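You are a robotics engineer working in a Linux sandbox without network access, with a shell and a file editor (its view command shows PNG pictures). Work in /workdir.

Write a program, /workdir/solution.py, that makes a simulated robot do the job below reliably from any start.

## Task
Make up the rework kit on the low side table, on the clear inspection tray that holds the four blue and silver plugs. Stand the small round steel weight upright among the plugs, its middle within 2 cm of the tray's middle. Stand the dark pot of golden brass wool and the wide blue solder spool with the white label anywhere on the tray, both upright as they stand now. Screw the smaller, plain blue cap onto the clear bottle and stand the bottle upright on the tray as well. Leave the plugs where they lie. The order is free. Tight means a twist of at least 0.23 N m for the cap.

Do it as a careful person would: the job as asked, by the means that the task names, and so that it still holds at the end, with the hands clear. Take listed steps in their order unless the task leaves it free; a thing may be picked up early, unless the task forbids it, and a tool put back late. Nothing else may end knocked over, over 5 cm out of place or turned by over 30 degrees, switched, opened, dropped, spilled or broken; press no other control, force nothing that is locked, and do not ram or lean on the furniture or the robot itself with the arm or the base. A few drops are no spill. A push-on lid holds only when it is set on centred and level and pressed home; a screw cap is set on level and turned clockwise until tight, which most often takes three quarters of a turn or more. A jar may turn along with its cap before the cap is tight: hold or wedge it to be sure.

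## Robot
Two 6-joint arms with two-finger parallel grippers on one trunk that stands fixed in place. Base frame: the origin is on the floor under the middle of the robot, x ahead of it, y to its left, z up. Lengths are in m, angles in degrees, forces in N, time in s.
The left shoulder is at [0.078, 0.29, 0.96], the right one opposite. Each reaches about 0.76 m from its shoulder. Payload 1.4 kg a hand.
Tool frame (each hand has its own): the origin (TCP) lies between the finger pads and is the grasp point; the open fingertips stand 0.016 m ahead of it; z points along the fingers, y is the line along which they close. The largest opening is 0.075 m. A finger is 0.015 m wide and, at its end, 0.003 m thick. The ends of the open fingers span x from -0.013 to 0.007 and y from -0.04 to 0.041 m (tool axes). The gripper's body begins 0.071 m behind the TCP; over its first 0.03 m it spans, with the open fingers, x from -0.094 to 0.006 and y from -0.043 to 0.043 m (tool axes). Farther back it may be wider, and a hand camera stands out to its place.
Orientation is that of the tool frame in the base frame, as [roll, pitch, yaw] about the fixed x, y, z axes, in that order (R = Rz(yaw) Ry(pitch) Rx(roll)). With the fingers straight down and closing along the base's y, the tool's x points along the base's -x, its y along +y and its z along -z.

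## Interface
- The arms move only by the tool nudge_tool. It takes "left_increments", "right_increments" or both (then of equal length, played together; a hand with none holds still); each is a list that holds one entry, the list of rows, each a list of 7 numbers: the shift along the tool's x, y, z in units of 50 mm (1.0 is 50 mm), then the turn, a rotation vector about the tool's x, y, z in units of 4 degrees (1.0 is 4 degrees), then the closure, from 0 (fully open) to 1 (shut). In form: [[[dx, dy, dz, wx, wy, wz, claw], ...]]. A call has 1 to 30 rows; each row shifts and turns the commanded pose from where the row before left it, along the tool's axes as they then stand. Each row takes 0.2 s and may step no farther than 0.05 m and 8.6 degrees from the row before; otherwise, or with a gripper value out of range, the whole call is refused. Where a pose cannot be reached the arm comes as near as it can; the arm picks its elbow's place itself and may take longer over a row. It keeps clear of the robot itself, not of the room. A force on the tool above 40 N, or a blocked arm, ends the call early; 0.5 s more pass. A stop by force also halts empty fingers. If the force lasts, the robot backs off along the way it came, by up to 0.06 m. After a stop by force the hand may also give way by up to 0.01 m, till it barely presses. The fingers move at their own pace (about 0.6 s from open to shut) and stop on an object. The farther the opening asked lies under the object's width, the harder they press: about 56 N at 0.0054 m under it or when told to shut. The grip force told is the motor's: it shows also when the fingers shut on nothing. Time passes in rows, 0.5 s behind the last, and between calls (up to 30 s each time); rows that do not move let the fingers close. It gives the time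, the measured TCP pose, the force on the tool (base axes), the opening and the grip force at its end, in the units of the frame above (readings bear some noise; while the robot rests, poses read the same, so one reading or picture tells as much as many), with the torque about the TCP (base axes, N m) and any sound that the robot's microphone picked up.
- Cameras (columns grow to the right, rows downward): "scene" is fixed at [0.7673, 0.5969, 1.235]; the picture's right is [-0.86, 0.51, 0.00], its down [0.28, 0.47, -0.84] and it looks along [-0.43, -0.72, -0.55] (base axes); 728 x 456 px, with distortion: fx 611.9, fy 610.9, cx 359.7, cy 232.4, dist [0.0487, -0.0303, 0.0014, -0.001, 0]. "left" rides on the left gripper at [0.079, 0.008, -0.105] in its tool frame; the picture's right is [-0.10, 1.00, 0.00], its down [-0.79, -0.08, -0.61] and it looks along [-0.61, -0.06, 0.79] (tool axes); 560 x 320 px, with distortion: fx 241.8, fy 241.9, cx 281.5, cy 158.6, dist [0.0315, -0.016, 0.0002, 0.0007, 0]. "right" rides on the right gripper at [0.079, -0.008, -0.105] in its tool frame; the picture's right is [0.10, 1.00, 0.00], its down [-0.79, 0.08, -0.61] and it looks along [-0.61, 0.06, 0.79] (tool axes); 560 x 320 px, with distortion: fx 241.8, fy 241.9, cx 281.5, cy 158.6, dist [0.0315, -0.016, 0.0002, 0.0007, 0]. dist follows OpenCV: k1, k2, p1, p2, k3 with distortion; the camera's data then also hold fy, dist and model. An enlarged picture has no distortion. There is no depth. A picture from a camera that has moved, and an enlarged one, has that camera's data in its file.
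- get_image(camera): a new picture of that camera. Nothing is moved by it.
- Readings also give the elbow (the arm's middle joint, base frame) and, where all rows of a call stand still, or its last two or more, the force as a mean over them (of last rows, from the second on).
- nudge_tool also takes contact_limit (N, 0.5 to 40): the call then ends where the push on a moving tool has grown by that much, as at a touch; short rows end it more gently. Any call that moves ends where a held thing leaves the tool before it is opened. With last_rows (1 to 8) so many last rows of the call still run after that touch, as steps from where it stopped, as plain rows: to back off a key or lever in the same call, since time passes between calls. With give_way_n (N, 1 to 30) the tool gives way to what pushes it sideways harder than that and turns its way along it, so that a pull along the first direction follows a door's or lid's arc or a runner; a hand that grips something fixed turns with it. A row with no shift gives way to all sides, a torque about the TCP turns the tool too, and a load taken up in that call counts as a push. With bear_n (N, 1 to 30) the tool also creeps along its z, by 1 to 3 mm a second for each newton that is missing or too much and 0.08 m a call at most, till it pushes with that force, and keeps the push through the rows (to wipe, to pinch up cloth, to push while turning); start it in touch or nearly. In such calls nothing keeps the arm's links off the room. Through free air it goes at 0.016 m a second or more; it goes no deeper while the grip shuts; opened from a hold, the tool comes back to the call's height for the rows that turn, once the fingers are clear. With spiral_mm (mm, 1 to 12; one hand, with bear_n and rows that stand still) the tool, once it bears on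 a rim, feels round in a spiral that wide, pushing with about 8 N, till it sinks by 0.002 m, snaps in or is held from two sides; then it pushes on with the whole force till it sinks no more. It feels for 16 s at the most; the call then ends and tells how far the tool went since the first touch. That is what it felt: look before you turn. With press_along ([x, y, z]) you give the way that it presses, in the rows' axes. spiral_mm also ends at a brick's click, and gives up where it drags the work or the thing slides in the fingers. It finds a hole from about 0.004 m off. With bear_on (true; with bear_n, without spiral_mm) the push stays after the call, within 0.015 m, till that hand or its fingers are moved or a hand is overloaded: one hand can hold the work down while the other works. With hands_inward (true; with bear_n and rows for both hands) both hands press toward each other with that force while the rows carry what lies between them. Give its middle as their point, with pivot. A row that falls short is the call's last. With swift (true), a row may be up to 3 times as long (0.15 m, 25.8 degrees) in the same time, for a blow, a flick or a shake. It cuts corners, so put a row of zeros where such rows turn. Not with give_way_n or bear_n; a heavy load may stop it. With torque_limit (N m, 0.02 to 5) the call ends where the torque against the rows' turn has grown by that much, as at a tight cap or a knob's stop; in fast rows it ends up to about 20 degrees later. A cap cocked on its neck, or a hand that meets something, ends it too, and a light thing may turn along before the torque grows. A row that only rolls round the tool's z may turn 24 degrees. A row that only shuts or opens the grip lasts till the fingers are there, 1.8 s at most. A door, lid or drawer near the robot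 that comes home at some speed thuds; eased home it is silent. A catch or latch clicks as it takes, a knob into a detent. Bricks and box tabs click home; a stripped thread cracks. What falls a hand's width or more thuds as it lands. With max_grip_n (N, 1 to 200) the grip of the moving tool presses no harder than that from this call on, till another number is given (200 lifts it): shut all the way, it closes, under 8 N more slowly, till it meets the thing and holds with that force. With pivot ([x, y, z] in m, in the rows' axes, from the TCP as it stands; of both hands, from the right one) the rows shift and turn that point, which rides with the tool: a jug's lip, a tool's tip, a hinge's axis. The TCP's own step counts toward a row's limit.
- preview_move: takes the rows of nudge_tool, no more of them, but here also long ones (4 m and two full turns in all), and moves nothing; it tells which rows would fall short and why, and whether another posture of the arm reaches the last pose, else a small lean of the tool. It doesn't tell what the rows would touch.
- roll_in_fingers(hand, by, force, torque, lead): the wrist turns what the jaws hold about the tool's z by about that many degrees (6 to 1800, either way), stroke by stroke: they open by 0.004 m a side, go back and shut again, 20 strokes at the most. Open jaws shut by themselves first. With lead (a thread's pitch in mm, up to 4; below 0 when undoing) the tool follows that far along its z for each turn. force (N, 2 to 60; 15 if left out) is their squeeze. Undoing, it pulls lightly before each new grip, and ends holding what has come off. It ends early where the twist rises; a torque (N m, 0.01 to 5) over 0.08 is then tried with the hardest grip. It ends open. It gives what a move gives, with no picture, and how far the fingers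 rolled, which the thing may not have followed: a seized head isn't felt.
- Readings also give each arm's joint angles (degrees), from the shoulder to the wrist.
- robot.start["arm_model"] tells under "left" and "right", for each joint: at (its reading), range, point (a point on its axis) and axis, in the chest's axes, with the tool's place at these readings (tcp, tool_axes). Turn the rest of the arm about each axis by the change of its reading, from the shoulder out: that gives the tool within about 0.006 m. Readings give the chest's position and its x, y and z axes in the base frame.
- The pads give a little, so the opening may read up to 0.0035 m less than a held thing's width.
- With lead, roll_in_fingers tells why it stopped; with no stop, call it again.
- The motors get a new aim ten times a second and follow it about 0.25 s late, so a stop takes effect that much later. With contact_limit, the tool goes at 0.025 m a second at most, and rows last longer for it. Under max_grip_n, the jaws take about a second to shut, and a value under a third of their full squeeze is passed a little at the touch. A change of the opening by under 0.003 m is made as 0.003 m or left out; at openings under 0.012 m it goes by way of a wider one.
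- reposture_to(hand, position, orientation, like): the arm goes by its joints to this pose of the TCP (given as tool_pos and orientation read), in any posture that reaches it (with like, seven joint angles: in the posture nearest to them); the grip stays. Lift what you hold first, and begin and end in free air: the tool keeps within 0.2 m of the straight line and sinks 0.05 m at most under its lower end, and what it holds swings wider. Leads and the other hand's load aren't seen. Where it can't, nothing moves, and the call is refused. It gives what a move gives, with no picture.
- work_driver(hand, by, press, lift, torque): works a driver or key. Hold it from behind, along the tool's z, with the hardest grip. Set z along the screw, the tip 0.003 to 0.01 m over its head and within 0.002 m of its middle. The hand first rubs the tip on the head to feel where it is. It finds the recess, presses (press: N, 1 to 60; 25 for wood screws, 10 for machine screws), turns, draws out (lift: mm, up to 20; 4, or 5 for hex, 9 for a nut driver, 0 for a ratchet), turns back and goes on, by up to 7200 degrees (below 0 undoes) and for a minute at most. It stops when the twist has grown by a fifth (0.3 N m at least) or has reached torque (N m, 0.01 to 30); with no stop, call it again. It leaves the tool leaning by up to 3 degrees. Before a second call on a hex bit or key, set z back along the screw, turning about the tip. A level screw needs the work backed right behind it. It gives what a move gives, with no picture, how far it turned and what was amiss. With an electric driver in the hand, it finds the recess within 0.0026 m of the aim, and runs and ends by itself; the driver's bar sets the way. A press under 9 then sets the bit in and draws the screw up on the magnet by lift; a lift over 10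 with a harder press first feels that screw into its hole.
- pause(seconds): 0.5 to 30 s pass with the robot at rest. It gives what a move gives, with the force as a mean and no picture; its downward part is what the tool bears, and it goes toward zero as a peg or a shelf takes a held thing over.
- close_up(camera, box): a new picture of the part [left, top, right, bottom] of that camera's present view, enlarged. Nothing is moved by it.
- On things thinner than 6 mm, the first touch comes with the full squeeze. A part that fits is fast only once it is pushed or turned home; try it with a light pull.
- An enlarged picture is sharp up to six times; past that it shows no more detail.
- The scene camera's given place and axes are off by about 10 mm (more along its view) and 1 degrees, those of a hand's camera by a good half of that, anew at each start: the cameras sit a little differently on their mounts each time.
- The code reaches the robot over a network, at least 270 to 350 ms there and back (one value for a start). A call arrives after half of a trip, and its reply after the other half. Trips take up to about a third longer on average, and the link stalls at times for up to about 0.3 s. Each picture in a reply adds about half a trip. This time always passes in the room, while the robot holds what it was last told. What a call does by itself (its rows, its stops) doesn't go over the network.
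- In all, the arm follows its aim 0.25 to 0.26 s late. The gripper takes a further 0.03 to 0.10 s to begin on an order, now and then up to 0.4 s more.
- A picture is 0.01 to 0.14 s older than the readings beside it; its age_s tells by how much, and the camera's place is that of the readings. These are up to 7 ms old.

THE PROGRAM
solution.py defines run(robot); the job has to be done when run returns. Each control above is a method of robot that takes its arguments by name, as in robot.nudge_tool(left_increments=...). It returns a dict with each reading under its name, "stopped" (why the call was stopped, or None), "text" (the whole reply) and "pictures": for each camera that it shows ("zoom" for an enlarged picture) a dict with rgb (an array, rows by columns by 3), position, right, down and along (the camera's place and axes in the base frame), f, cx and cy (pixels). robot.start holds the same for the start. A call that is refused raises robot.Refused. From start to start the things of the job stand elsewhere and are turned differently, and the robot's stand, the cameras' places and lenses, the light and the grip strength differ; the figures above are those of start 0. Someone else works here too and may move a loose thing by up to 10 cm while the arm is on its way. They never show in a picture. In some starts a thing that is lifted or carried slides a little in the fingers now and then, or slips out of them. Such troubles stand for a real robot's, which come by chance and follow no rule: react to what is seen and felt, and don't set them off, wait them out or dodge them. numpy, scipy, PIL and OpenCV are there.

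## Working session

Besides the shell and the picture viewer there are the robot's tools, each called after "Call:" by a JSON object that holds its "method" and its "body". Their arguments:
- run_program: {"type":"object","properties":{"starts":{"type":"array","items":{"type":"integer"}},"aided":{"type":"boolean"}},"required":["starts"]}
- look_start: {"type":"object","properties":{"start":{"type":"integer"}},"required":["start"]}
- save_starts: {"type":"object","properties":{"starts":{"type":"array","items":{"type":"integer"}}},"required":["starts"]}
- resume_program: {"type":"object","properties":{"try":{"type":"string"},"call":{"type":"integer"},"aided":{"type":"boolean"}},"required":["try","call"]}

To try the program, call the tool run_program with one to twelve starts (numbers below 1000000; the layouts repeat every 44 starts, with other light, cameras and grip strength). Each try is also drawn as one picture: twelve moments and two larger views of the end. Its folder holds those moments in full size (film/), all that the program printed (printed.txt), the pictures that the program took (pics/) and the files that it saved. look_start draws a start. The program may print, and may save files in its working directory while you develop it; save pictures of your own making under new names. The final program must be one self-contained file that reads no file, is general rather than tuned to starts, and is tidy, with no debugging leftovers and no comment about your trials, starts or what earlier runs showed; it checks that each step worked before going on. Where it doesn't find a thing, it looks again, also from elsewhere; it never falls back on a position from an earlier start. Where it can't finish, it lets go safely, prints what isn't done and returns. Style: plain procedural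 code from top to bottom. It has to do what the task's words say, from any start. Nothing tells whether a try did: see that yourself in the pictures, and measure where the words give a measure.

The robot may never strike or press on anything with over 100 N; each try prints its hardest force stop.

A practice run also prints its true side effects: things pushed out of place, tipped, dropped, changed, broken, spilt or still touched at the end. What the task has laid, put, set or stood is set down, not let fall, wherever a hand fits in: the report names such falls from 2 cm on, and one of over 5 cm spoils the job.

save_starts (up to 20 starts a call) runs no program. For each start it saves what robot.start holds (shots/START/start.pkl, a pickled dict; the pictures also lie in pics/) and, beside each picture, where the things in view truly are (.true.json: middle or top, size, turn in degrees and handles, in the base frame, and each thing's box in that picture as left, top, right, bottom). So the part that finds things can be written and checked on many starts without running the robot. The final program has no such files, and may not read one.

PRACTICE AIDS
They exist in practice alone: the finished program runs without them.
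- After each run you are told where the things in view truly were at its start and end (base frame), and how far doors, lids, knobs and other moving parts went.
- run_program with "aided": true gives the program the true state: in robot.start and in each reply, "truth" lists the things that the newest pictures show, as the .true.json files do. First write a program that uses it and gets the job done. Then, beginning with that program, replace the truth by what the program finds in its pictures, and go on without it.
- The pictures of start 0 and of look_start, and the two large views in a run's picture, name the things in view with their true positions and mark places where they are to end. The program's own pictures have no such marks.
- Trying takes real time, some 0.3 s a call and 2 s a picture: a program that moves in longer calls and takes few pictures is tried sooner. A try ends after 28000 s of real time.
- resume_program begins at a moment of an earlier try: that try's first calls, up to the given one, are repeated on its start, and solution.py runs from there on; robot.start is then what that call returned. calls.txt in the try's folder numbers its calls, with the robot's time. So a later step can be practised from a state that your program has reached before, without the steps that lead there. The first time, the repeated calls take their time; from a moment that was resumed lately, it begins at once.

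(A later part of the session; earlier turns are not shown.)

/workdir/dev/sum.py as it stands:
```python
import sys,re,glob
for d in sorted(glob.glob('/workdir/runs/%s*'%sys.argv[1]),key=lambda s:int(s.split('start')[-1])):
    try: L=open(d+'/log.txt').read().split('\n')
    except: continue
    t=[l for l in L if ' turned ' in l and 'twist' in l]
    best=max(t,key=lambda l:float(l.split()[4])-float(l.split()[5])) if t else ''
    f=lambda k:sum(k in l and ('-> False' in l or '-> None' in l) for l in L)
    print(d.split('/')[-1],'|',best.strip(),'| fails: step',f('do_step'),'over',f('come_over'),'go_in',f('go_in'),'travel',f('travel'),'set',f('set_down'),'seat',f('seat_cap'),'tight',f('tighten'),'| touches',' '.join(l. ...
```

```bash
cd /workdir && python dev/sum.py 045 2>&1 | tail -40
```

```text
045_start125 | #269   turned 434 twist 0.93 -0.73 False | fails: step 0 over 0 go_in 0 travel 0 set 0 seat 0 tight 0 | touches -1.0 0.2 0.9 -0.6 -5.3 -1.3 | short 0 stop 0
045_start156 | #322   turned 433 twist 1.09 -0.87 False | fails: step 1 over 1 go_in 0 travel 0 set 0 seat 0 tight 0 | touches -1.2 0.4 1.2 2.5 -4.5 -0.0 | short 0 stop 0
045_start164 | #225   turned 434 twist 0.94 -0.69 False | fails: step 0 over 0 go_in 0 travel 0 set 0 seat 0 tight 0 | touches -0.6 -1.3 0.0 -6.5 2.7 | short 0 stop 0
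045_start200 | #326   turned 433 twist 0.95 -0.78 False | fails: step 1 over 1 go_in 0 travel 0 set 0 seat 0 tight 0 | touches -1.9 -0.7 0.8 0.7 -4.9 -0.4 | short 0 stop 0
045_start244 | #313   turned 432 twist 0.94 -0.83 False | fails: step 0 over 0 go_in 0 travel 0 set 0 seat 0 tight 0 | touches -0.7 0.5 -0.0 0.5 -5.4 -0.0 | short 1 stop 0
045_start288 | #268   turned 433 twist 0.86 -0.65 False | fails: step 0 over 0 go_in 0 travel 0 set 0 seat 0 tight 0 | touches -0.3 0.6 -0.1 -0.2 -5.6 0.3 | short 0 stop 0
045_start303 | #270   turned 400 twist 0.67 -0.47 False | fails: step 0 over 0 go_in 0 travel 0 set 0 seat 0 tight 0 | touches -0.8 -0.2 0.7 1.9 -4.5 -1.3 | short 0 stop 0
045_start332 | #304   turned 415 twist 1.06 -0.86 False | fails: step 0 over 0 go_in 0 travel 0 set 0 seat 0 tight 0 | touches -2.7 -0.3 -0.4 1.6 -4.1 0.4 | short 1 stop 0
045_start333 | #237   turned 434 twist 0.97 -0.80 False | fails: step 0 over 0 go_in 0 travel 0 set 0 seat 0 tight 0 | touches -1.6 0.2 -0.7 -4.9 -0.4 | short 0 stop 0
045_start334 | #263   turned 434 twist 0.92 -0.70 False | fails: step 1 over 0 go_in 1 travel 0 set 0 seat 0 tight 1 | touches -0.6 -1.6 0.4 -5.2 -1.6 | short 1 stop 0
045_start335 | #249   turned 434 twist 0.92 -0.70 False | fails: step 1 over 1 go_in 0 travel 0 set 0 seat 0 tight 0 | touches -2.5 -1.5 -2.1 -6.7 -7.0 | short 1 stop 0
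045_start336 | #313   turned 431 twist 0.80 -0.77 False | fails: step 0 over 0 go_in 0 travel 0 set 0 seat 0 tight 0 | touches -0.0 0.2 0.6 1.9 -5.5 -1.6 | short 0 stop 0
```

View /workdir/runs/045_start200/film.png

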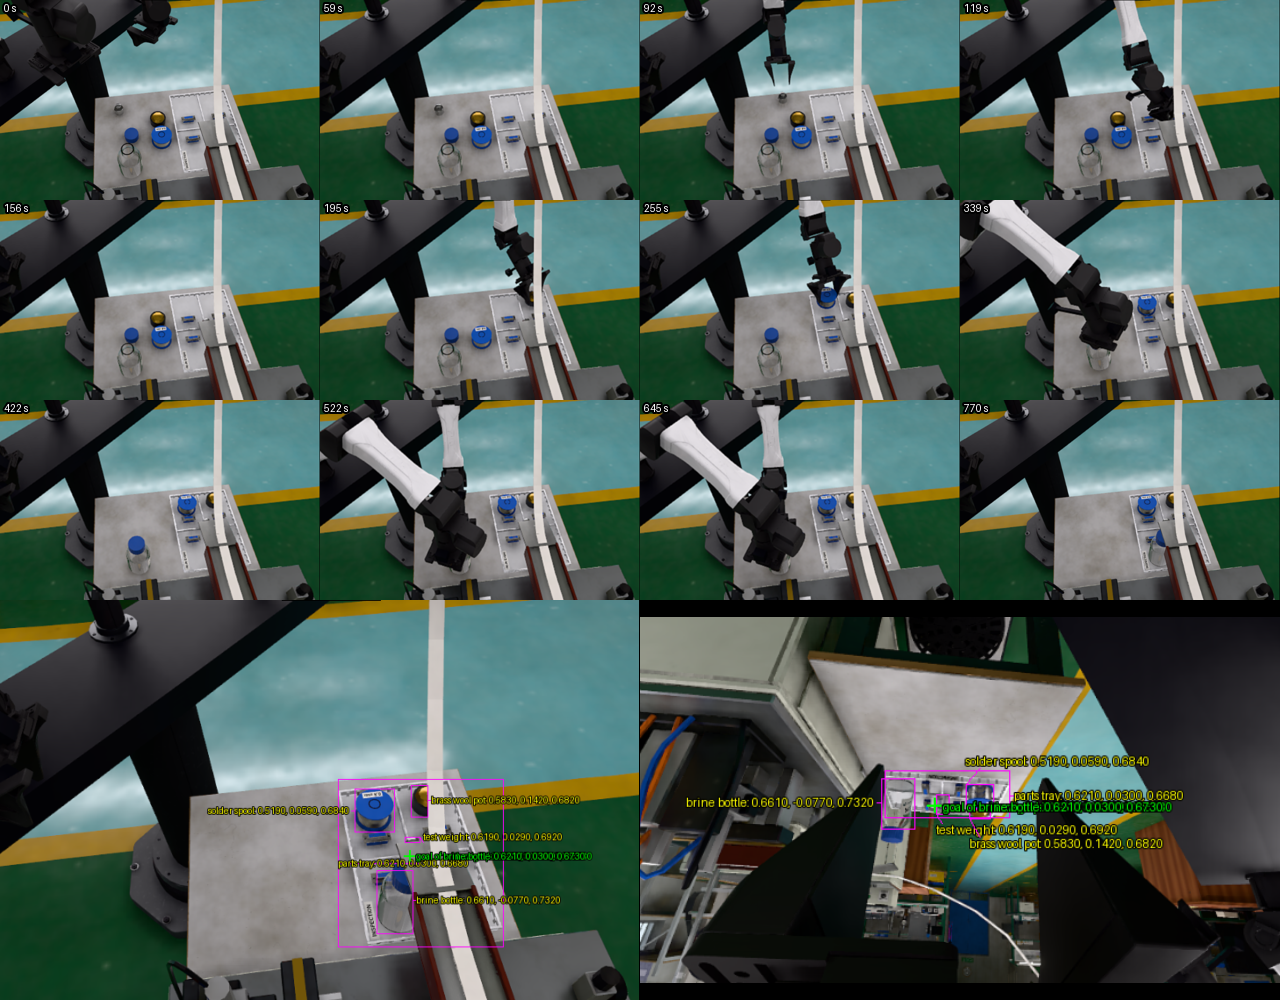

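```bash
cd /workdir && cat src/c_body.py src/e_move.py
```

```text
# ----------------------------------------------------------------------------------------------
# Clearances
# ----------------------------------------------------------------------------------------------
JOINT_RANGES = np.array([[-110, -88, ELBOW_BEND, -88, -88, -118], [110, 118, 175, 88, 88, 118]])
JOINT_MARGINS = np.array([5, 5, 10, 6, 6, 7])
AMPLE_ROOM, ARM_SPHERES, GUARD_MARGIN = 2.5, 13, 0.006
STRIP_PAD = np.array([0.005, 0.006, 0.003])

# Corners of a finger: x, y outward of its pad, z.
FINGER_CORNERS = [(0.005, 0.0, 0.016), (-0.008, 0.0, 0.016), (-0.014, 0.0, 0.009), (0.005, 0.003, 0.016),
                  (0.006, 0.0, -0.06), (0.006, 0.024, -0.055), (-0.06, 0.0, -0.06), (-0.06, 0.02, -0.06)]

# A finger flares toward its base: z, x of its back edge, and its thickness.
FINGER_PROFILE = [(0.014, -0.008, 0.003), (0.005, -0.016, 0.004), (-0.005, -0.025, 0.006), (-0.016, -0.035, 0.009),
                  (-0.03, -0.048, 0.014), (-0.045, -0.066, 0.02), (-0.06, -0.092, 0.024)]
FINGER_EDGE = [(-0.024, -0.039, 0.012), (-0.038, -0.054, 0.017), (-0.047, -0.068, 0.02), (-0.052, -0.08, 0.022),
               (-0.057, -0.092, 0.023), (-0.065, -0.092, 0.023)]
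FINGER_SPHERES = 8 * len(FINGER_PROFILE) + 4 * len(FINGER_EDGE)


def hand_spheres(opening):
    """Rows of x, y, z and radius that fill the hand, in the tool's frame."""
    finger = [(x, thick / 2, z, thick / 2) for z, back, thick in FINGER_PROFILE
              for x in np.linspace(back + thick / 2, 0.006 - thick / 2, 4)]
    finger += [(back, y, z, 0.004) for z, back, thick in FINGER_EDGE for y in (0.004, thick - 0.004)]
    rows = [(x, s * (opening / 2 + y), z, r) for s in (-1, 1) for x, y, z, r in finger]
    rows += [(x, y, -0.08, 0.012) for x in (-0.082, -0.056, -0.03, -0.005) for y in (-0.032, 0.0, 0.032)]
    rows += [(-0.089, y, -0.075, 0.005) for y in (-0.039, -0.016, 0.016, 0.039)] + [(-0.083, 0.0, -0.098, 0.013)]
    rows += [(-0.0435, 0.0, z, 0.033) for z in (-0.11, -0.14, -0.17)]
    rows += [(x, 0.0, -0.119, 0.008) for x in (0.0, 0.02, 0.04, 0.06)] + [(0.08, 0.0, -0.124, 0.013)]
    rows += [(x, y, z, r) for x, z, r in ((0.092, -0.117, 0.008), (0.081, -0.108, 0.012)) for y in (-0.012, 0.012)]
    return np.array(rows)


def arm_spheres(hand, positions, axes, opening):
    """Centres (poses by spheres) and radii of spheres that fill an arm and its hand."""
    _, places, directions = posture(hand, positions, axes)
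    shoulder, elbow, fourth, wrist = (places[:, j] for j in (1, 2, 3, 4))
    crook = elbow + 0.045 * np.cross(unit(fourth - elbow), directions[:, 2])
    links = [(shoulder + t * (elbow - shoulder), 0.04) for t in (0.25, 0.5, 0.75, 1.0)]
    links += [(crook + t * (fourth - crook), 0.04) for t in np.linspace(0, 1, 6)]
    links += [((fourth + wrist) / 2, 0.04), (wrist - 0.055 * directions[:, 4], 0.036),
              ((fourth + wrist) / 2 - 0.04 * directions[:, 4], 0.036)]
    rows = hand_spheres(opening)
    centres = positions[:, None] + rows[:, :3] @ axes.transpose(0, 2, 1)
    return (np.concatenate([centres, np.stack([centre for centre, _ in links], 1)], 1),
            np.r_[rows[:, 3], [radius for _, radius in links]])


def block(low, high, margin, origin=np.zeros(3), axes=np.eye(3), is_round=False):
    """An obstacle: a box, or a cylinder along its z, and the margin to keep from it."""
    low, high = np.array(low, float), np.array(high, float)
    return origin + axes @ (low + high) / 2, axes, (high - low) / 2, margin, is_round


def put_machine(origin, axes):
    """Keeps the machine's solid parts (cabinet, channel, reel, end plate, tape) and the space that the rest takes."""
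    space = [block(low, high, 0.018, origin, axes) for low, high in (
        ((0.04, -0.32, 0.0), (1.0, 0.32, 1.5)), ((-0.47, 0.165, 1.13), (0.1, 0.26, 1.45)),
        ((-0.15, 0.165, 0.95), (0.1, 0.26, 1.45)))]
    blocks = [block(low, high, 0.018, origin, axes) for low, high in (
        ((0.0, -0.32, 0.0), (1.0, 0.32, 0.74)), ((-0.018, 0.025, 0.838), (0.1, 0.108, 0.88)))]
    hub = origin + axes @ REEL, axes @ turn([-np.pi / 2, 0, 0])
    blocks += [block((-r, -r, near), (r, r, 0.045), 0.018, *hub, True) for r, near in ((0.105, -0.02), (0.015, -0.09))]
    for a, b, half in [(*END_PLATE, 0.042), *((a, b, TAPE_HALF) for a, b in zip(TAPE, TAPE[1:]))]:
        along = unit(b - a)
        across = unit(np.cross(UP, along))
        frame = axes @ np.column_stack([along, across, np.cross(along, across)])
        size = np.array([np.linalg.norm(b - a), half, 0.0])
        blocks.append(block(-size * [0, 1, 0] - STRIP_PAD, size + STRIP_PAD, 0.013, origin + axes @ a, frame))
    job["machine"] = blocks + space
    job["machine boxes"] = [np.array(column) for column in zip(*blocks)][:3]


def obstacles(ignore):
    """The table, the robot's stand, the machine and the things. Unfound things may stand anywhere."""
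    floor = TABLE_TOP + max([0.146 if "bottle" in name else 0.06 for name in job["lost"]], default=0)
    blocks = [block((0.2, -1, 0), (1.5, 1, floor), 0.002), block((-0.13, -0.435, 0.79), (0.16, 0.435, 0.86), 0.012),
              block((-0.1, -0.1, 0), (0.11, 0.1, 0.8), 0.012), block((-0.07, -0.035, 0.8), (0.02, 0.035, 1.6), 0.012)]
    poses = {name: (place_of(name), axes_of(name)) for name in standing() if name not in ignore}
    poses.update({name: (foot, np.eye(3)) for name, foot in job["imagined"].items()})
    for name, pose in poses.items():
        if name == "tray":
            blocks += [block((x - a, y - b, 0), (x + a, y + b, top), margin, *pose)
                       for x, y, a, b, top, margin in TRAY_PARTS]
        else:
            margin = 0.009 if "bottle" in name else 0.006
            blocks += [block((-r, -r, low), (r, r, high), margin, *pose, True) for r, low, high in DRUMS[name]]
    return blocks + job["machine"]


def load_spheres(name):
    """Spheres, in the tool's frame, that fill a held thing."""
    position, axes = own_pose(name)
    radius, _, top = DRUMS[name][0]
    rows = [(*((radius - 0.004) * n + z * UP), 0.004) for n in level(np.arange(12) * np.pi / 6)
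            for z in np.linspace(0.004, top - 0.004, 2 + int(top / 0.04))] + [(0, 0, 0.004, 0.004)]
    return np.array([(*(position + axes @ row[:3]), row[3]) for row in rows])


def sphere_gaps(centres, radii, others, other_radii):
    """The least gap between each pose's spheres and one other set of spheres."""
    gaps, radii = np.full(len(centres), np.inf), radii + np.zeros(centres.shape[:2])
    near = (abs(centres - np.clip(centres, others.min(0), others.max(0))).max(2) < radii + 0.07).any(1)
    centres, radii, others, other_radii = (np.float32(a) for a in (centres[near], radii[near], others, other_radii))
    square = (centres ** 2).sum(-1)[..., None] + (others ** 2).sum(-1) - 2 * centres @ others.T
    gaps[near] = (np.sqrt(np.maximum(square, 0)) - radii[..., None] - other_radii).min((-1, -2))
    return gaps


def guarded_spheres(hand, positions, axes, opening):
    """The robot keeps its arms apart as they are read. These spheres of one arm must not meet those of the other."""
    centres, radii = arm_spheres(hand, *as_read(hand, positions, axes), opening)
    return centres, radii + np.where(np.arange(len(radii)) < FINGER_SPHERES, -0.009, 0.0065)


def room(hand, ways, opening, ignore=(), extra=0.0, in_transit=False, other_way=None):
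    """For each way the tightest clearance, in units of its margin: under 1 it is too tight.

    In transit the hand's load counts too, and so does the other arm, where it is or else at the way given.
    """
    if len(ways) > 1 and ways.size > 5 * 600:
        halves = zip(np.array_split(ways, 2), np.array_split(extra + 0 * ways[..., 0], 2))
        return np.concatenate([room(hand, half, opening, ignore, more, in_transit, other_way) for half, more in halves])
    positions, axes = pose_of(ways.reshape(-1, 5))
    angles = posture(hand, positions, axes)[0] - np.degrees(joint_errors(hand, positions, axes)[0])
    result = (np.minimum(angles - JOINT_RANGES[0], JOINT_RANGES[1] - angles) / JOINT_MARGINS).min(1)
    chosen = np.flatnonzero(result > 0)
    centres, radii = arm_spheres(hand, positions[chosen], axes[chosen], opening)
    from_base = np.linalg.norm((centres - ARM_BASE[hand])[:, :-ARM_SPHERES, :2], axis=2).min(1)
    result[chosen] = np.minimum(result[chosen], (from_base - 0.075) / 0.02)
    for name in load_of(hand) if in_transit else []:
        rows = load_spheres(name)
        centres = np.hstack([centres, positions[chosen, None] + rows[:, :3] @ axes[chosen].transpose(0, 2, 1)])
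        radii = np.r_[radii, rows[:, 3]]
    radii = radii + (extra + 0 * ways[..., 0]).reshape(-1, 1)[chosen]
    ratios = np.full(radii.shape, AMPLE_ROOM)
    for middle, frame, half, margin, is_round in obstacles(ignore):
        reach = abs(frame) @ half + AMPLE_ROOM * margin
        near = abs(centres[..., 2] - middle[2]) < reach[2] + radii
        over = abs((centres[near] - middle) @ frame)
        over = (np.column_stack([np.hypot(over[:, 0], over[:, 1]), over[:, 2]]) - half[1:]) if is_round else over - half
        gaps = np.linalg.norm(np.maximum(over, 0), axis=1) + np.minimum(over.max(1), 0) - radii[near]
        ratios[near] = np.minimum(ratios[near], gaps / margin)
    result[chosen] = np.minimum(result[chosen], ratios.min(1))
    if in_transit:
        other_pose = pose_of((present_way(other_hand(hand)) if other_way is None else other_way)[None])
        others, other_radii = arm_spheres(other_hand(hand), *other_pose, FULL_OPENING)
        gaps = sphere_gaps(centres, radii, others[0], other_radii)
        result[chosen] = np.minimum(result[chosen], gaps / 0.008)
        near = chosen[gaps < 0.08]
        if len(near):
            others, other_radii = guarded_spheres(other_hand(hand), *other_pose, FULL_OPENING)
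            gaps = sphere_gaps(*guarded_spheres(hand, positions[near], axes[near], opening), others[0], other_radii)
            result[near] = np.minimum(result[near], gaps / GUARD_MARGIN)
    return result.reshape(ways.shape[:-1])


# ----------------------------------------------------------------------------------------------
# Moving
# ----------------------------------------------------------------------------------------------
LOST_MOTION = np.array([0.38, 1.15, 0.45, 0.45, 0.45, 0.45])
JOINT_GRAIN = np.array([0.06, 0.08, 0.12, 0.2, 0.2, 0.3])


def order(control, **arguments):
    """Gives the robot an order and keeps the readings that come back."""
    reading = job["reading"] = getattr(job["robot"], control)(**arguments)
    for name, hand in list(job["held"].items()):
        if reading[hand + "_grip_width"] < 0.006 or "left the tool" in (reading["stopped"] or ""):
            print(f"The {name} has slipped out of the {hand} hand.")
            mark_lost(name)
            del job["held"][name]
            job["fallen"].add(name)
    return reading


def mark_lost(name):
    job["lost"][name] = np.r_[place_of(name)[:2], TABLE_TOP]
    job["known"].discard(name)


def jolt(hand, distance):
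    """The farther an arm has moved, the less the estimate of its errors still holds."""
    slot, kept = SLOT[hand + " play"], np.exp(-distance / 0.06)
    job["state"][slot] *= kept
    job["cover"][slot, :] *= kept
    job["cover"][:, slot] *= kept
    widen(hand + " play", SPREADS[hand + " play"] * np.sqrt(1 - kept ** 2))
    widen(hand + " joints", np.full(6, np.radians(0.2) * np.sqrt(distance)))


def rows_between(start, end, claw, step):
    shift, spin = end[0] - start[0], turn_vector(start[1].T @ end[1])
    count = int(np.ceil(max(np.linalg.norm(shift) / step, np.linalg.norm(spin) / (4 * step), 1)))
    return [[*map(float, shift @ start[1] @ turn(spin * i / count) / count / 0.05),
             *map(float, np.degrees(spin) / count / 4), claw] for i in range(count)]


def aims_for(hand, poses):
    """Poses to ask of the motors for these true ones: a joint that turns back first loses some way."""
    angles, lean, aims = posture(hand, *read_pose(hand))[0], job["lean"][hand], []
    first_lean = lean
    for pose in poses:
        position, axes = motor_pose(hand, *pose)
        new_angles, places, directions = posture(hand, position, axes)
        change, angles = new_angles - angles, new_angles
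        half = LOST_MOTION / 2 * [1, 0.4 + 1.3 * np.linalg.norm((position - ARM_BASE[hand])[:2]), 1, 1, 1, 1]
        lean = np.where(abs(change) > JOINT_GRAIN, np.sign(change) * half, np.clip(lean + change, -half, half))
        more = np.radians(np.where(abs(change) > JOINT_GRAIN, lean - first_lean, 0))[:, None] * directions
        aims.append((position + np.cross(more, position - places).sum(0), turn(more.sum(0)) @ axes))
    job["lean"][hand] = lean
    return aims


def play(hand, rows, **options):
    """Runs rows on one arm. Returns why they were stopped, if they were."""
    for first in range(0, len(rows), 30):
        reading = order("nudge_tool", **{hand + "_increments": [rows[first:first + 30]]}, **options)
        stopped = reading["stopped"] or next((key for key in reading if "out of reach" in key), None)
        if stopped:
            job["lean"][hand] = np.zeros(6)
            break
    jolt(hand, (np.linalg.norm(np.array(rows)[:, :6] * np.repeat([0.05, 0.01], 3), axis=1)).sum())
    return stopped


def move(hand, ways, step=0.025, **options):
    """Takes the tool through these ways. Returns why it was stopped, if it was."""
    aims = [read_pose(hand)] + aims_for(hand, [pose_of(way) for way in ways])
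    rows = [row for pair in zip(aims, aims[1:]) for row in rows_between(*pair, job["claw"][hand], step)]
    return play(hand, rows, **options)


def settle(hand, way, within, tries=5):
    """Corrects for the joints' friction and sag till the tool is at this way."""
    for attempt in range(tries + 1):
        (position, axes), (aim, aim_axes) = true_pose(hand), pose_of(way)
        is_square = np.linalg.norm(turn_vector(aim_axes.T @ axes)) < 0.02
        if is_square and np.linalg.norm((aim - position) * [1, 1, 0.5]) < within:
            return True
        if attempt == tries or move(hand, [way]):
            return False


def feel_down(hand, way, depth):
    """Steps down over a way till the hand is this far under it, or is held up.

    The arm is soft, so it only bears lightly on what it meets; it presses on a little where it is held
    up early. Returns how far the hand then is above the way, and how far its aim has run ahead of it.
    """
    lag, here = 0.0, present_way(hand)
    while here[2] > way[2] - depth and lag < (0.0065 if here[2] < way[2] + 0.004 else 0.014):
        aim = np.r_[(way if lag < 0.002 else here)[:2], here[2] - 0.003, (way if lag < 0.002 else here)[3:]]
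        stopped, here = move(hand, [aim]), present_way(hand)
        lag = lag + here[2] - aim[2] if here[2] - aim[2] > 0.001 else 0.0
        if stopped:
            break
    return here[2] - way[2], lag


def travel(hand, way):
    """Takes the hand to a way along a clear route, more slowly where it is tight. Tells whether it got there."""
    route = plan_route(hand, way)
    if route is None:
        return False
    care = np.clip(3.5 - room(hand, route, job["reading"][hand + "_grip_width"], in_transit=True), 1, 2.5)
    gone = (care * np.linalg.norm(np.diff(route, axis=0, prepend=route[:1]) * [1, 1, 1, 0.004, 0.004], axis=1)).cumsum()
    stations = np.linspace(0, gone[-1], int(gone[-1] / 0.018) + 2)[1:]
    return not move(hand, np.column_stack([np.interp(stations, gone, column) for column in route.T]))


def park(hand, busy=()):
    """Draws a hand back to where it overlooks the table, clear of the other hand and of the ways that it will take."""
    for way in parking_ways(hand, [present_way(other_hand(hand)), *busy]):
        if np.linalg.norm((way - present_way(hand)) * [1, 1, 1, 0.002, 0.002]) < 0.04 or travel(hand, way):
            return


def make_room(hand, way):
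    """Has the other hand, if it is idle, keep clear of this one at a way, over it and behind it."""
    idle, busy = other_hand(hand), shifted(np.tile(way, (3, 1)), [0, 0.06, 0.02], [0, 0.02, 0.07])
    here = present_way(idle)[None]
    rooms = [room(idle, here, FULL_OPENING, (), 0.01, True, way) for way in busy]
    if job["claw"][idle] < 1 and min(rooms) < min(room(idle, here, FULL_OPENING, (), 0.01), 1.3):
        park(idle, busy)


def grip(hand, opening, **options):
    """Sets the jaws and returns the opening that they reach."""
    job["claw"][hand] = float(np.clip(1 - opening / FULL_OPENING, 0, 1))
    rows = [[0.0] * 6 + [job["claw"][hand]]] * 2
    return order("nudge_tool", **{hand + "_increments": [rows]}, **options)[hand + "_grip_width"]
```

```bash
cd /workdir && cat src/d_plan.py
```

```text
# ----------------------------------------------------------------------------------------------
# Planning
# ----------------------------------------------------------------------------------------------
# How a thing is gripped: the height over its foot, its width there, and the height that the open fingers pass over.
GRIPS = {"weight": (0.023, 0.0316, 0.027), "pot": (0.023, 0.055, 0.027), "spool": (0.032, 0.0676, 0.04),
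         "cap": (0.021, 0.047, 0.026), "bottle": (0.131, 0.036, 0.136), "capped bottle": (0.134, 0.047, 0.144)}
SQUAT, CAPPING = ("weight", "pot", "spool"), ("bottle", "capped bottle", "cap")
NECK_TOP, CAP_SEAT, SHOULDER, STROKE_HEIGHT, STROKE_OPENING = 0.136, 0.12, 0.104, 0.139, 0.061
TILTS = np.array([-42, -36, 0, 15, 30, 40, 46, 51, 56, 61, 66, 72, 80.0])
SKEWS = np.array([-80, -60, -42, -26, -12, 0, 12, 26, 42, 60, 80.0])
LIFTS = np.array([0.04, 0.031, 0.023, 0.016])
SIDE_GAP, UPRIGHT, LEAST_ROOM = 0.062, 7, 0.4


def opening_for(name):
    return min(GRIPS[name][1] + 0.02, FULL_OPENING)


def clearing_lift(name):
    """How far above its grip the open fingers are clear of a thing."""
    return GRIPS[name][2] - GRIPS[name][0] + 0.018


def ways_at(hand, points, tilts, skews):
    """The ways at each point, tilt and skew from the arm's own bearing."""
    ways = np.zeros((len(points), len(tilts), len(skews), 5))
    ways[..., :3], ways[..., 4] = points[:, None, None], tilts[:, None]
    ways[..., 3] = bearing(hand, points)[:, None, None] + skews
    return ways


def as_merits(rooms):
    return np.where(rooms > LEAST_ROOM, rooms - 3 * np.maximum(1 - rooms, 0), -np.inf)


def merits_of(hand, ways, opening, ignore, clear):
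    """How freely the hand comes to each way and leaves it, upward or sideways. Under 1 it is tight."""
    def more_room(*shifts):
        fine = rooms > LEAST_ROOM
        others = [np.maximum(room(hand, shifted(ways, lift, back)[fine], opening, ignore), least)
                  for lift, back, least in shifts]
        rooms[fine] = np.minimum(rooms[fine], np.max(others, 0))

    rooms = room(hand, ways, opening, ignore)
    more_room((LIFTS[-1], 0, -np.inf))
    more_room((clear + 0.008, 0, -np.inf), (LIFTS[-1], SIDE_GAP, -np.inf))
    more_room((LIFTS[1], 0, 1.0))
    more_room((clear + 0.035, 0, 1.3))
    return as_merits(rooms)


def best_ways(hand, name, feet, ignore, axis=UP):
    """For a thing at each foot, and for each tilt that the hand has with it upright: the best grip's merit and way."""
    along = np.degrees(np.arctan2(axis[1], axis[0])) - bearing(hand, feet[0])
    skews = SKEWS if axis is UP else np.r_[SKEWS, (along + 90) % 180 - 90]
    points = feet + GRIPS[name][0] * axis
    points[:, 2] = np.maximum(points[:, 2], TABLE_TOP + 0.021)
    ways = ways_at(hand, points, TILTS, skews)
    ahead = level(np.radians(ways[..., 3]))
    ways[..., 4] -= np.degrees(np.arctan2(ahead @ axis, axis[2]))
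    askew = abs(np.cross(UP, ahead) @ axis)
    merits = merits_of(hand, ways, opening_for(name), ignore, clearing_lift(name))
    merits -= 4 * askew + abs(skews) / 150 + np.maximum(TILTS, -4 * TILTS)[:, None] / 200
    merits[askew >= 0.14] = -np.inf
    best = merits.argmax(2)[..., None]
    return np.take_along_axis(merits, best, 2)[..., 0], np.take_along_axis(ways, best[..., None], 2)[:, :, 0]


def set_down_merits(hand, name, feet, ignore):
    """By foot and by the tilt of the grip. A squat thing may lean a little as it is set down."""
    merits = best_ways(hand, name, feet, ignore)[0]
    if name in SQUAT:
        leaning = np.where(np.diff(TILTS) < 7, merits[:, 1:] - 0.6, -np.inf)
        merits[:, :-1] = np.maximum(merits[:, :-1], leaning)
    return merits


def grips_on(name):
    """For each hand, the merits and ways of its grips on a thing where it is. Grips that have failed count less."""
    axis = axes_of(name)[:, 2] if lean_of(name) > UPRIGHT else UP
    grips = {hand: [part[0] for part in best_ways(hand, name, place_of(name)[None], (name,), axis)] for hand in HANDS}
    for hand, tilt in job["failed grips"].get(name, []):
        merits, ways = grips[hand]
        merits -= 0.2 + 0.5 * (abs(ways[:, 4] - tilt) < 3)
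    return grips


def plan_carry(name, goals, costs):
    """The best carry to one of the goals, or else to a spot where the thing can be gripped anew.

    Returns the hand, the way to take the thing, and that spot (None if there is no need for one).
    """
    here = grips_on(name)
    there = {hand: set_down_merits(hand, name, goals, (name,)) - costs[:, None] for hand in HANDS}

    def best_carry(ends):
        merits = np.array([np.minimum(here[hand][0], ends[hand]) + (here[hand][0] + ends[hand]) / 10 for hand in HANDS])
        side, end, tilt = np.unravel_index(merits.argmax(), merits.shape)
        return merits.max(), HANDS[side], here[HANDS[side]][1][tilt], end

    merit, hand, way, _ = best_carry(there)
    spots = free_spots(name)
    if merit < 0.5 and len(spots):
        midway = {side: best_ways(side, name, spots, (name,))[0] for side in HANDS}
        onward = np.max([np.minimum(midway[side], there[side].max(0)).max(1) for side in HANDS], 0)
        detours = 0.8 + np.linalg.norm(spots - place_of(name), axis=1)
        relay = best_carry({side: np.minimum(midway[side], onward[:, None]) - detours[:, None] for side in HANDS})
        if relay[0] > merit:
            return relay[1], relay[2], spots[relay[3]]
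    return (hand, way, None) if merit > -np.inf else None


def ways_to_set(hand, name, feet, leans, skews):
    """The ways that stand the held thing at each foot, leaning by so many degrees."""
    foot, axes = own_pose(name)
    ways = ways_at(hand, feet, np.degrees(np.arctan2(-axes[0, 2], -axes[2, 2])) + leans, skews)
    ways[..., :3] -= pose_of(ways)[1] @ foot
    ways[..., 2] += DRUMS[name][0][0] * abs(np.sin(np.radians(leans)))[:, None]
    return ways


def plan_set_down(hand, name, goals, costs):
    """How the held thing can be set down, the best first: the goal's number, the lean and the skew."""
    leans = np.array([0, -3, 3, -6, 6, -10, 10.0] if name in SQUAT else [0, -2, 2.0])
    skews = np.arange(-80, 81, 8.0)
    ignore = ("bottle",) if name == "cap" and goals[0, 2] > TABLE_TOP + SHOULDER else ()
    ways = ways_to_set(hand, name, goals, leans, skews)
    merits = merits_of(hand, ways, opening_for(name), ignore, clearing_lift(name))
    merits -= abs(skews) / 150 + abs(leans)[:, None] / 8 + costs[:, None, None]
    choices = []
    while merits.max(initial=-np.inf) > -np.inf and len(choices) < 4:
        goal, lean, skew = np.unravel_index(merits.argmax(), merits.shape)
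        choices.append((goal, leans[lean], skews[skew]))
        near, alike = np.linalg.norm(goals - goals[goal], axis=1) < 0.04, abs(skews - skews[skew]) < 20
        merits[np.ix_(near, range(len(leans)), alike)] = -np.inf
    return choices


def on_tray(spots):
    return place_of("tray") + spots @ axes_of("tray").T


def table_points():
    """Points known to be over the table: the tray's corners, and where things stand or have stood."""
    corners = on_tray(np.column_stack([QUADRANTS * TRAY_HALF, np.zeros(4)])) if "tray" in job["known"] else []
    return [*corners, *map(place_of, standing()), *job["vacated"]]


def free_spots(name):
    """Free places for a thing beside the tray, inside the span of the points known to be over the table."""
    radius, hull = DRUMS[name][0][0], cv2.convexHull(np.float32(table_points())[:, :2].copy())
    spots = grid(np.array([0.5, 0.0, TABLE_TOP]), 0.4, 0.02)
    spots = spots[[cv2.pointPolygonTest(hull, spot[:2].tolist(), True) > radius - 0.026 for spot in spots]]
    beside = (abs((spots - place_of("tray")) @ axes_of("tray"))[:, :2] - TRAY_HALF).max(1)
    return spots[has_room(name, spots, 0.02) & (beside > radius + 0.02)]


def bay_spots(name, bay):
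    """Free places for a thing in a bay, in the tray's frame, and what each costs."""
    slack = 0.041 - DRUMS[name][0][0]
    shifts = grid(np.zeros(3), slack, slack)
    spots = shifts + [*bay, TRAY_FLOOR]
    free = has_room(name, on_tray(spots), 0.005)
    return spots[free], np.linalg.norm(shifts[free], axis=1) / slack / 3


def tray_spots(name):
    """For each place on the tray that a thing may take: its spots, and what each costs."""
    if name != "weight":
        return {tuple(bay): bay_spots(name, bay) for bay in BAYS}
    shifts = np.vstack([np.zeros(3), *(far * level(np.arange(8) * np.pi / 4) for far in (0.004, 0.008))])
    return {"middle": (shifts + TRAY_CROSS * UP, np.linalg.norm(shifts, axis=1) / 0.008)}


def worth_left(later, taken):
    """How well the things that come later can be set down, when they share out the other places."""
    worths = []
    for name in later:
        worths.append({})
        likely = TILTS <= (56 if name in SQUAT else 90)
        for place, (spots, costs) in tray_spots(name).items():
            merits = [set_down_merits(hand, name, on_tray(spots[::2]), later)[:, likely] - costs[::2, None]
                      for hand in HANDS if len(spots) and place != taken]
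            worths[-1][place] = np.max(merits, initial=-6.0)
    return max(sum(worth[place] for worth, place in zip(worths, share))
               for share in itertools.product(*worths) if len(set(share)) == len(share))


def goal_spots(name, later):
    """A thing's spots in the tray's frame. They cost more where they hinder the things that come later."""
    offers = {place: offer for place, offer in tray_spots(name).items() if len(offer[0])}
    worths = []
    for place, (spots, costs) in offers.items():
        job["imagined"] = {name: on_tray(spots[costs.argmin()])}
        worths.append(worth_left(later, place) if len(offers) > 1 else 0)
    job["imagined"] = {}
    return (np.vstack([np.zeros((0, 3))] + [spots for spots, _ in offers.values()]),
            np.hstack([[]] + [costs + max(worths) - worth for (_, costs), worth in zip(offers.values(), worths)]))


def holds_on(hand, foot):
    """The ways in which a hand can hold the body of a bottle at this foot, and their merits."""
    heights = np.array([[0.055], [0.065], [0.074], [0.083]])
    ways = shifted(ways_at(hand, foot[None], np.array([68, 72, 76, 80.0]), SKEWS[2:-2])[0], heights, 0.004)
    merits = merits_of(hand, ways, FULL_OPENING, CAPPING, SHOULDER + 0.018 - heights)
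    return ways[merits > -np.inf], merits[merits > -np.inf]


def sweeps_on(hand, foot):
    """For each tilt, the ways through which a hand can turn the cap of a bottle at this foot, and their merits."""
    points, skews = (foot + STROKE_HEIGHT * UP)[None], np.arange(110, -111, -10.0)
    for ways in ways_at(hand, points, np.array([0, 15, 30, 42.0]), skews)[0]:
        lifts = (0.0, clearing_lift("capped bottle") + 0.012)
        merits = as_merits(np.min([room(hand, shifted(ways, lift), STROKE_OPENING, CAPPING) for lift in lifts], 0))
        if (merits > -np.inf).sum() > 3:
            yield ways[merits > -np.inf], merits[merits > -np.inf]


def hold_cost(holder, hold):
    """A hold costs more the more it is skewed, and the more it is like one that has been tried."""
    cost = abs(hold[3] - bearing(holder, hold)) / 200
    for tried in job["tried holds"]:
        near, alike = np.linalg.norm((hold - tried)[:2]) < 0.025, abs(hold - tried)[3:] < [6, 2]
        cost += near * (0.15 + 0.3 * alike[1] + 0.3 * alike.all())
    return cost


def plan_hold(foot):
    """How one hand holds the bottle's body at this foot while the other turns the cap.

    Returns the merit, the hand that turns, the holder's way and the ways at a stroke's start and end.
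    """
    best = (-np.inf, None, None, None, None)
    for capper, holder in (HANDS, HANDS[::-1]):
        holds, hold_merits = holds_on(holder, foot)
        if not len(holds):
            continue
        held, held_radii = arm_spheres(holder, *pose_of(holds), 2 * DRUMS["bottle"][0][0])
        guarded, guarded_radii = guarded_spheres(holder, *pose_of(holds), 2 * DRUMS["bottle"][0][0])
        for sweep, merits in sweeps_on(capper, foot):
            true = arm_spheres(capper, *pose_of(sweep), STROKE_OPENING - 0.006)
            read = guarded_spheres(capper, *pose_of(sweep), STROKE_OPENING - 0.006)
            for index, hold in enumerate(holds):
                apart = np.minimum((sphere_gaps(*true, held[index], held_radii) - 0.006) / 0.003,
                                   sphere_gaps(*read, guarded[index], guarded_radii) / GUARD_MARGIN)
                both = np.minimum(np.minimum(merits, hold_merits[index]), np.where(apart > 0, apart, -np.inf))
                both -= hold_cost(holder, hold) + sweep[0, 4] / 40
                for steps in (3, 4, 6):
                    for first, last in zip(range(len(sweep)), range(steps, len(sweep))):
                        merit = both[first:last + 1].min() + steps / 8
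                        if merit > best[0] and sweep[first, 3] - sweep[last, 3] < 10 * steps + 1:
                            best = (merit, capper, hold, sweep[first], sweep[last])
    return best


def capping_merit(name, foot):
    """How well a bottle at this foot can be given its cap, if it has none yet, and have it tightened."""
    merit = plan_hold(foot)[0]
    if name == "bottle" and merit > -np.inf:
        seats = [best_ways(hand, "cap", (foot + CAP_SEAT * UP)[None], CAPPING)[0] for hand in HANDS]
        job["imagined"] = {"bottle": foot}
        picks = [best_ways(hand, "cap", place_of("cap")[None], CAPPING)[0] for hand in HANDS]
        job["imagined"] = {}
        merit = min(merit, 0.4 + max(np.minimum(seats, picks).max(), min(np.max(seats), np.max(picks)) - 1))
    return merit


def capping_spots(name, least):
    """Free spots where the bottle can be capped with more than this merit, and what each costs."""
    spots = free_spots(name)
    merits = np.array([capping_merit(name, spot) for spot in spots])
    spots, merits = spots[merits > least], merits[merits > least]
    return spots, merits.max(initial=least) - merits + 2 * np.linalg.norm(spots - place_of(name), axis=1)


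# A route is checked at these shares of its length: most densely near its ends.
ROUTE_SHARES = (0.3 * np.linspace(0, 2, 44) + 0.7 * (1 - np.cos(np.linspace(0, np.pi, 44)))) / 2


def to_polar(hand, way):
    """A way as the arm's swing, its reach, the height, the skew from the swing, and the tilt."""
    swing, reach = bearing(hand, way), np.linalg.norm((way[:3] - ARM_BASE[hand])[:2])
    return np.array([swing, reach, way[2], (way[3] - swing + 180) % 360 - 180, way[4]])


def from_polar(hand, polar):
    places = ARM_BASE[hand] + polar[..., 1:2] * level(np.radians(polar[..., 0]))
    return np.stack([places[..., 0], places[..., 1], polar[..., 2], polar[..., 0] + polar[..., 3], polar[..., 4]], -1)


def fall_risk(hand, routes):
    """A load is best carried low, and not over the plugs or the other things."""
    risk = np.zeros(routes.shape[:-1])
    for name in load_of(hand):
        positions, axes = pose_of(routes)
        feet = positions + axes @ own_pose(name)[0]
        risk += 12 * np.maximum(feet[..., 2] - TABLE_TOP - 0.025, 0)
        plugs = on_tray(np.column_stack([PLUG_PLACES, np.zeros(4)]))
        for point in [*plugs, *(place_of(other) for other in standing() if other != "tray")]:
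            risk += np.clip((DRUMS[name][0][0] + 0.045 - np.linalg.norm((feet - point)[..., :2], axis=-1)) / 0.02, 0, 2)
    return risk


def plan_route(hand, goal):
    """A clear route of three legs from where the hand is to the goal, as a row of ways, or None."""
    ends = np.array([present_way(hand), goal])
    opening, polar = job["reading"][hand + "_grip_width"], np.array([to_polar(hand, way) for way in ends])
    needed = np.minimum(room(hand, ends, opening, in_transit=True) - 0.1, 1)
    if needed[1] < 0:
        return None
    spread = np.array([8, 0.05, 0.035, 10, 0 if load_of(hand) else 10])
    vias = np.array([np.clip(polar, [-180, 0, z, -180, -90], [180, far, 2, 180, 90])
                     for z in np.arange(0.72, 1.0, 0.03) for far in (1, 0.5, 0.42, 0.34)])
    vias = np.concatenate([vias, [polar[0] + [[1 / 3], [2 / 3]] * (polar[1] - polar[0])]])
    for attempt in range(14):
        corners = np.concatenate([polar[:1] + 0 * vias[:, :1], vias, polar[1:] + 0 * vias[:, :1]], 1)
        lengths = np.linalg.norm(np.diff(corners, axis=1) * [0.008, 1, 1, 0.003, 0.003], axis=2) + 1e-6
        stations = ROUTE_SHARES[:, None] * lengths.sum(1)[:, None, None]
        shares = np.clip((stations - lengths.cumsum(1)[:, None]) / lengths[:, None] + 1, 0, 1)
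        routes = from_polar(hand, polar[0] + shares @ np.diff(corners, axis=1))
        steps = np.linalg.norm(np.diff(routes, axis=1, prepend=routes[:, :1]) * [1, 1, 1, 0.002, 0.002], axis=2)
        gone = steps.cumsum(1)
        left = gone[:, -1:] - gone
        rooms = room(hand, routes, opening, (), np.clip(np.minimum(gone, left) / 5 - 0.003, 0, 0.012), True)
        lack = np.maximum(np.minimum(np.minimum(needed[0] + gone * 5, needed[1] + left * 5), 1) - rooms, 0)
        costs = (steps * (1 + fall_risk(hand, routes))).sum(1) + steps.max(1)
        costs += lack.max(1) + 3 * lack.mean(1) - 0.1 * rooms.mean(1)
        fine = lack.max(1) < 0.05 * attempt + 0.01
        if attempt > 2 * len(load_of(hand)) and fine.any():
            return routes[np.where(fine, costs, np.inf).argmin()]
        # The next round tries the best routes again, variations of them, and fresh ones.
        best, noise = vias[np.argsort(costs)[:5]], spread * job["random"].standard_normal((40, 2, 5))
        shares = np.sort(job["random"].uniform(-0.2, 1.2, (15, 2, 5)).clip(0, 1), axis=1)
        vias = np.concatenate([best, np.tile(best, (8, 1, 1)) + noise * np.linspace(0.2, 1, 40)[:, None, None],
                               polar[0] + shares * (polar[1] - polar[0]) + noise[:15] + [0, -0.03, 0.03, 0, 0]])
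    return None


def table_middle():
    points = [place_of(name) for name in standing()] or [np.array([0.5, 0.0, 0.0])]
    return np.r_[(np.min(points, 0) + np.max(points, 0))[:2] / 2, TABLE_TOP]


def parking_ways(hand, busy):
    """Ways near the shoulder where an idle hand overlooks the table, clear of the other's busy ways, the best first."""
    side = 1 if hand == "left" else -1
    swing, radius, z, aside, tilt = np.array(list(itertools.product(
        range(-45, 31, 15), (0.17, 0.21), (0.91, 0.95, 1.0), (-20, 0, 15, 30), (10, 28)))).T
    ways = from_polar(hand, np.column_stack([side * swing, radius, z, 0 * z, tilt]))
    toward = table_middle() - ways[:, :3]
    ways[:, 3] = np.degrees(np.arctan2(toward[:, 1], toward[:, 0])) + side * aside
    rooms = np.min([room(hand, ways, FULL_OPENING, (), 0.01, True, way) for way in busy], 0)
    costs = (abs(swing - 15) + abs(aside)) / 60 + 3 * radius + 2 * z - tilt / 30
    ranks = np.argsort(costs - np.minimum(3 * rooms - 2, np.minimum(rooms, 1.6)))
    return ways[ranks[np.sort(np.unique(swing[ranks], return_index=True)[1])]]


def viewing_ways(hand, point):
    """Ways from which the hand's camera has this point in sight, the best first."""
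    ways = ways_at(hand, np.tile(point, (4, 1)), np.arange(0, 46, 15.0), SKEWS[2:-2])
    sight = unit(np.array([0.035, 0, 0]) - CAMERA_ON_TOOL)
    distances = np.array([0.26, 0.31, 0.37, 0.44])[:, None, None]
    ways[..., :3] -= (pose_of(ways)[1] @ (CAMERA_ON_TOOL + distances[..., None] * sight)[..., None])[..., 0]
    rooms = room(hand, ways, FULL_OPENING, (), 0.02, True)
    merits = rooms / 4 - 4 * distances - abs(SKEWS[2:-2]) / 200 - ways[..., 4] / 100
    return ways[rooms > 1][np.argsort(-merits[rooms > 1])]
```

```bash
cd /workdir && sed -n 25,165p src/b_vision.py
```

```text
            "place": np.array(picture["position"], float), "axes": u @ vt}
    if camera != "scene":
        view["tool"], view["opening"] = read_pose(camera), job["reading"][camera + "_grip_width"]
    return view


def project(view, points, pose=None):
    """Pixels and depths of points in a view."""
    eye, axes = (pose or camera_pose(view))[:2]
    local = (points - eye) @ axes
    return view["f"] * local[..., :2] / np.maximum(local[..., 2:], 0.01) + view["centre"], local[..., 2]


def sample(image, pixels, outside=0.0):
    """Bilinear samples of an image at an array of pixels."""
    flat = np.ascontiguousarray(pixels, np.float32).reshape(-1, 2)
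    padded = np.zeros((len(flat) // 1024 * 1024 + 1024, 2), np.float32)
    padded[:len(flat)] = flat
    values = cv2.remap(image, padded.reshape(-1, 1024, 2), None, cv2.INTER_LINEAR, borderValue=(outside,) * 4)
    return values.reshape(len(padded), -1)[:len(flat)].reshape(pixels.shape[:-1] + image.shape[2:])


def stroke(points, tangents, outward, plane, contrast, width=0.0):
    """Rows of an outline. With a width it is a light or dark line, without one a step."""
    count = np.ones((len(points), 1))
    return np.hstack([points, tangents * count, outward * count, count * [plane, contrast, width]])


def straight(start, end, count, outward, plane, contrast, width=0.0):
    start, end = np.array(start, float), np.array(end, float)
    points = start + np.outer((np.arange(count) + 0.5) / count, end - start)
    return stroke(points, unit(end - start), np.array(outward, float), plane, contrast, width)


def ring(radius, height, count, plane, contrast, width=0.0):
    angles = np.arange(count) * 2 * np.pi / count
    return stroke(radius * level(angles) + height * UP, level(angles + np.pi / 2), level(angles),
                  plane, contrast, width)


def flanks(lower, upper, count, eye, plane, contrast):
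    """The two side lines of a cone between two (radius, height) circles, seen from the eye."""
    slope = (upper[0] - lower[0]) / (upper[1] - lower[1])
    cosine = (lower[0] + slope * (eye[2] - lower[1])) / (np.hypot(eye[0], eye[1]) + 1e-9)
    sides = [level(np.arctan2(eye[1], eye[0]) + s * np.arccos(cosine)) for s in (-1, 1) if abs(cosine) < 1]
    return [straight(lower[0] * n + lower[1] * UP, upper[0] * n + upper[1] * UP, count, n, plane, contrast)
            for n in sides]


def drum_outline(drum, eye, plane, contrast, ends=(0, 1)):
    radius, heights = drum[0], drum[1:]
    count = int(radius * 1500) + 12
    parts = []
    for end in ends:
        rows, facing = ring(radius, heights[end], count, plane, contrast), 2 * end - 1
        wall_shows = ((eye - rows[:, :3]) * rows[:, 6:9]).sum(1) > 0
        rows[:, 8] = facing
        parts.append(rows[wall_shows != (end == 1 and eye[2] > heights[1])])
    steep = np.hypot(eye[0], eye[1]) / np.linalg.norm(eye)
    count = int((heights[1] - heights[0]) * steep * count / (2 * np.pi * radius))
    return parts + (flanks((radius, heights[0]), (radius, heights[1]), count, eye, plane, contrast) if count else [])


def tray_outline():
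    a, b = TRAY_HALF - 0.0025
    parts = [straight((-a, 0, TRAY_RIBS), (a, 0, TRAY_RIBS), 18, (0, 1, 0), GREY, 1, 0.004),
             straight((0, -b, TRAY_RIBS), (0, b, TRAY_RIBS), 12, (1, 0, 0), GREY, 1, 0.004)]
    for s in (-1, 1):
        parts.append(straight((-a, s * b, TRAY_RIM), (a, s * b, TRAY_RIM), 18, (0, s, 0), GREY, 1, 0.005))
        parts.append(straight((s * a, -b, TRAY_RIM), (s * a, b, TRAY_RIM), 12, (s, 0, 0), GREY, 1, 0.005))
    for x, y in PLUG_PLACES:
        parts.append(straight((x, y - 0.013, PLUG_TOP), (x, y + 0.013, PLUG_TOP), 5, (1, 0, 0), BLUE, 1, 0.007))
        parts += [straight((x - 0.002, y + s * 0.0152, PLUG_TOP), (x + 0.002, y + s * 0.0152, PLUG_TOP), 1,
                           (0, s, 0), BLUE, 1) for s in (-1, 1)]
    return np.vstack(parts)


def machine_outline():
    half, knob = CABINET_HALF, KNOB_HEIGHT
    parts = [straight((0.012, -half, CABINET_TOP), (0.012, half, CABINET_TOP), 36, UP, GREY, 1)]
    for s in (-1, 1):
        parts += [straight((0.012, s * half, CABINET_TOP), (0.012, s * half, 0.5), 9, (0, s, 0), GREY, 1),
                  straight((0, s * 0.016, knob - 0.01), (0, s * 0.016, knob + 0.01), 6, (0, s, 0), GREY, -1),
                  straight((0, -0.01, knob + s * 0.016), (0, 0.01, knob + s * 0.016), 6, s * UP, GREY, -1)]
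        parts += [straight(a + [0, s * TAPE_HALF, 0], b + [0, s * TAPE_HALF, 0], 4, (0, s, 0), GREY, 1)
                  for a, b in zip(TAPE[:-2], TAPE[1:-1])]
    return np.vstack(parts)


def finger_outline(opening):
    parts = []
    for s in (-1, 1):
        y = s * opening / 2
        parts += [straight((0.006, y + s * 0.0027, 0.012), (0.006, y + s * 0.0064, -0.01), 10, (0, s, 0), GREY, -1),
                  straight((0.006, y + s * 0.008, -0.015), (0.006, y + s * 0.0202, -0.045), 10, (0, s, 0), GREY, -1),
                  straight((0.0045, y + s * 0.0007, 0.0157), (0.0045, y + s * 0.0017, 0.0157), 3, (0, 0, 1), GREY, -1),
                  straight((-0.0155, y, 0.006), (-0.036, y, -0.0245), 10, (0, -s, 0), GREY, -1)]
    return np.vstack(parts)


def behind_drum(points, eye, drum, margin):
    """Which points the drum hides from the eye; all in the drum's own frame."""
    ray = eye - points
    a, b = (ray[:, :2] ** 2).sum(1) + 1e-12, (points[:, :2] * ray[:, :2]).sum(1)
    square = b * b - a * ((points[:, :2] ** 2).sum(1) - (drum[0] + margin) ** 2)
    root = np.sqrt(np.maximum(square, 0))
    ends = (np.array(drum[1:])[:, None] - points[:, 2]) / np.where(ray[:, 2] == 0, 1e-9, ray[:, 2])
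    enters = np.maximum.reduce([(-b - root) / a, ends.min(0), 0 * a + 1e-3])
    return (square > 0) & (enters < np.minimum.reduce([(root - b) / a, ends.max(0), 0 * a + 1]))


def placed(rows, position, axes):
    rows[:, :9] = (rows[:, :9].reshape(-1, 3) @ axes.T).reshape(-1, 9)
    rows[:, :3] += position
    return rows


def outline(name, eye, position, axes):
    """The outline rows of a thing at this pose, as far as it doesn't hide them itself."""
    near = (eye - position) @ axes
    parts = [tray_outline()] if name == "tray" else [machine_outline()] if name == "machine" else []
    for index, plane, contrast in OUTLINES.get(name, []):
        drum = DRUMS[name][index]
        has_top_edge = near[2] > drum[2] if name == "pot" else "bottle" not in name or index > 0
        rows = np.vstack(drum_outline(drum, near, plane, contrast, (0, 1) if has_top_edge else (0,)))
        for other in {"bottle": [], "capped bottle": DRUMS[name][1:2]}.get(name, DRUMS[name]):
            if other != drum:
                rows = rows[~behind_drum(rows[:, :3], near, other, -0.0003)]
        parts.append(rows)
    if name == "pot":
        rows = ring(0.0232, 0.0255, 24, GOLD, 1)
        rows[rows[:, 6:9] @ near > 0, 8] = -1
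        parts.append(rows[~behind_drum(rows[:, :3], near, DRUMS[name][1], 0.0)])
        if near[2] < 0.06:
            parts += flanks((0.0218, 0.0265), (0.017, 0.0325), 4, near, GOLD, 1)
    if name == "bottle":
        parts += [ring(0.0169, 0.136, 48, GREY, -1, 0.0022)]
        parts += flanks((0.018, 0.115), (0.018, 0.134), 4, near, GREY, 0)
        parts += flanks((0.0308, 0.099), (0.0195, 0.111), 4, near, GREY, 0)
    return placed(np.vstack(parts), position, axes)
```

```bash
cd /workdir && cat src/*.py > solution.py && python -m pyflakes solution.py 2>&1 | head; grep -n "open(\|pickle\|truth" solution.py; wc -l solution.py; md5sum solution.py
```

```text
python3.13: No module named pyflakes
2175 solution.py
cefb97e8ff93716f6d7e65d0bf03e3a6  solution.py
```

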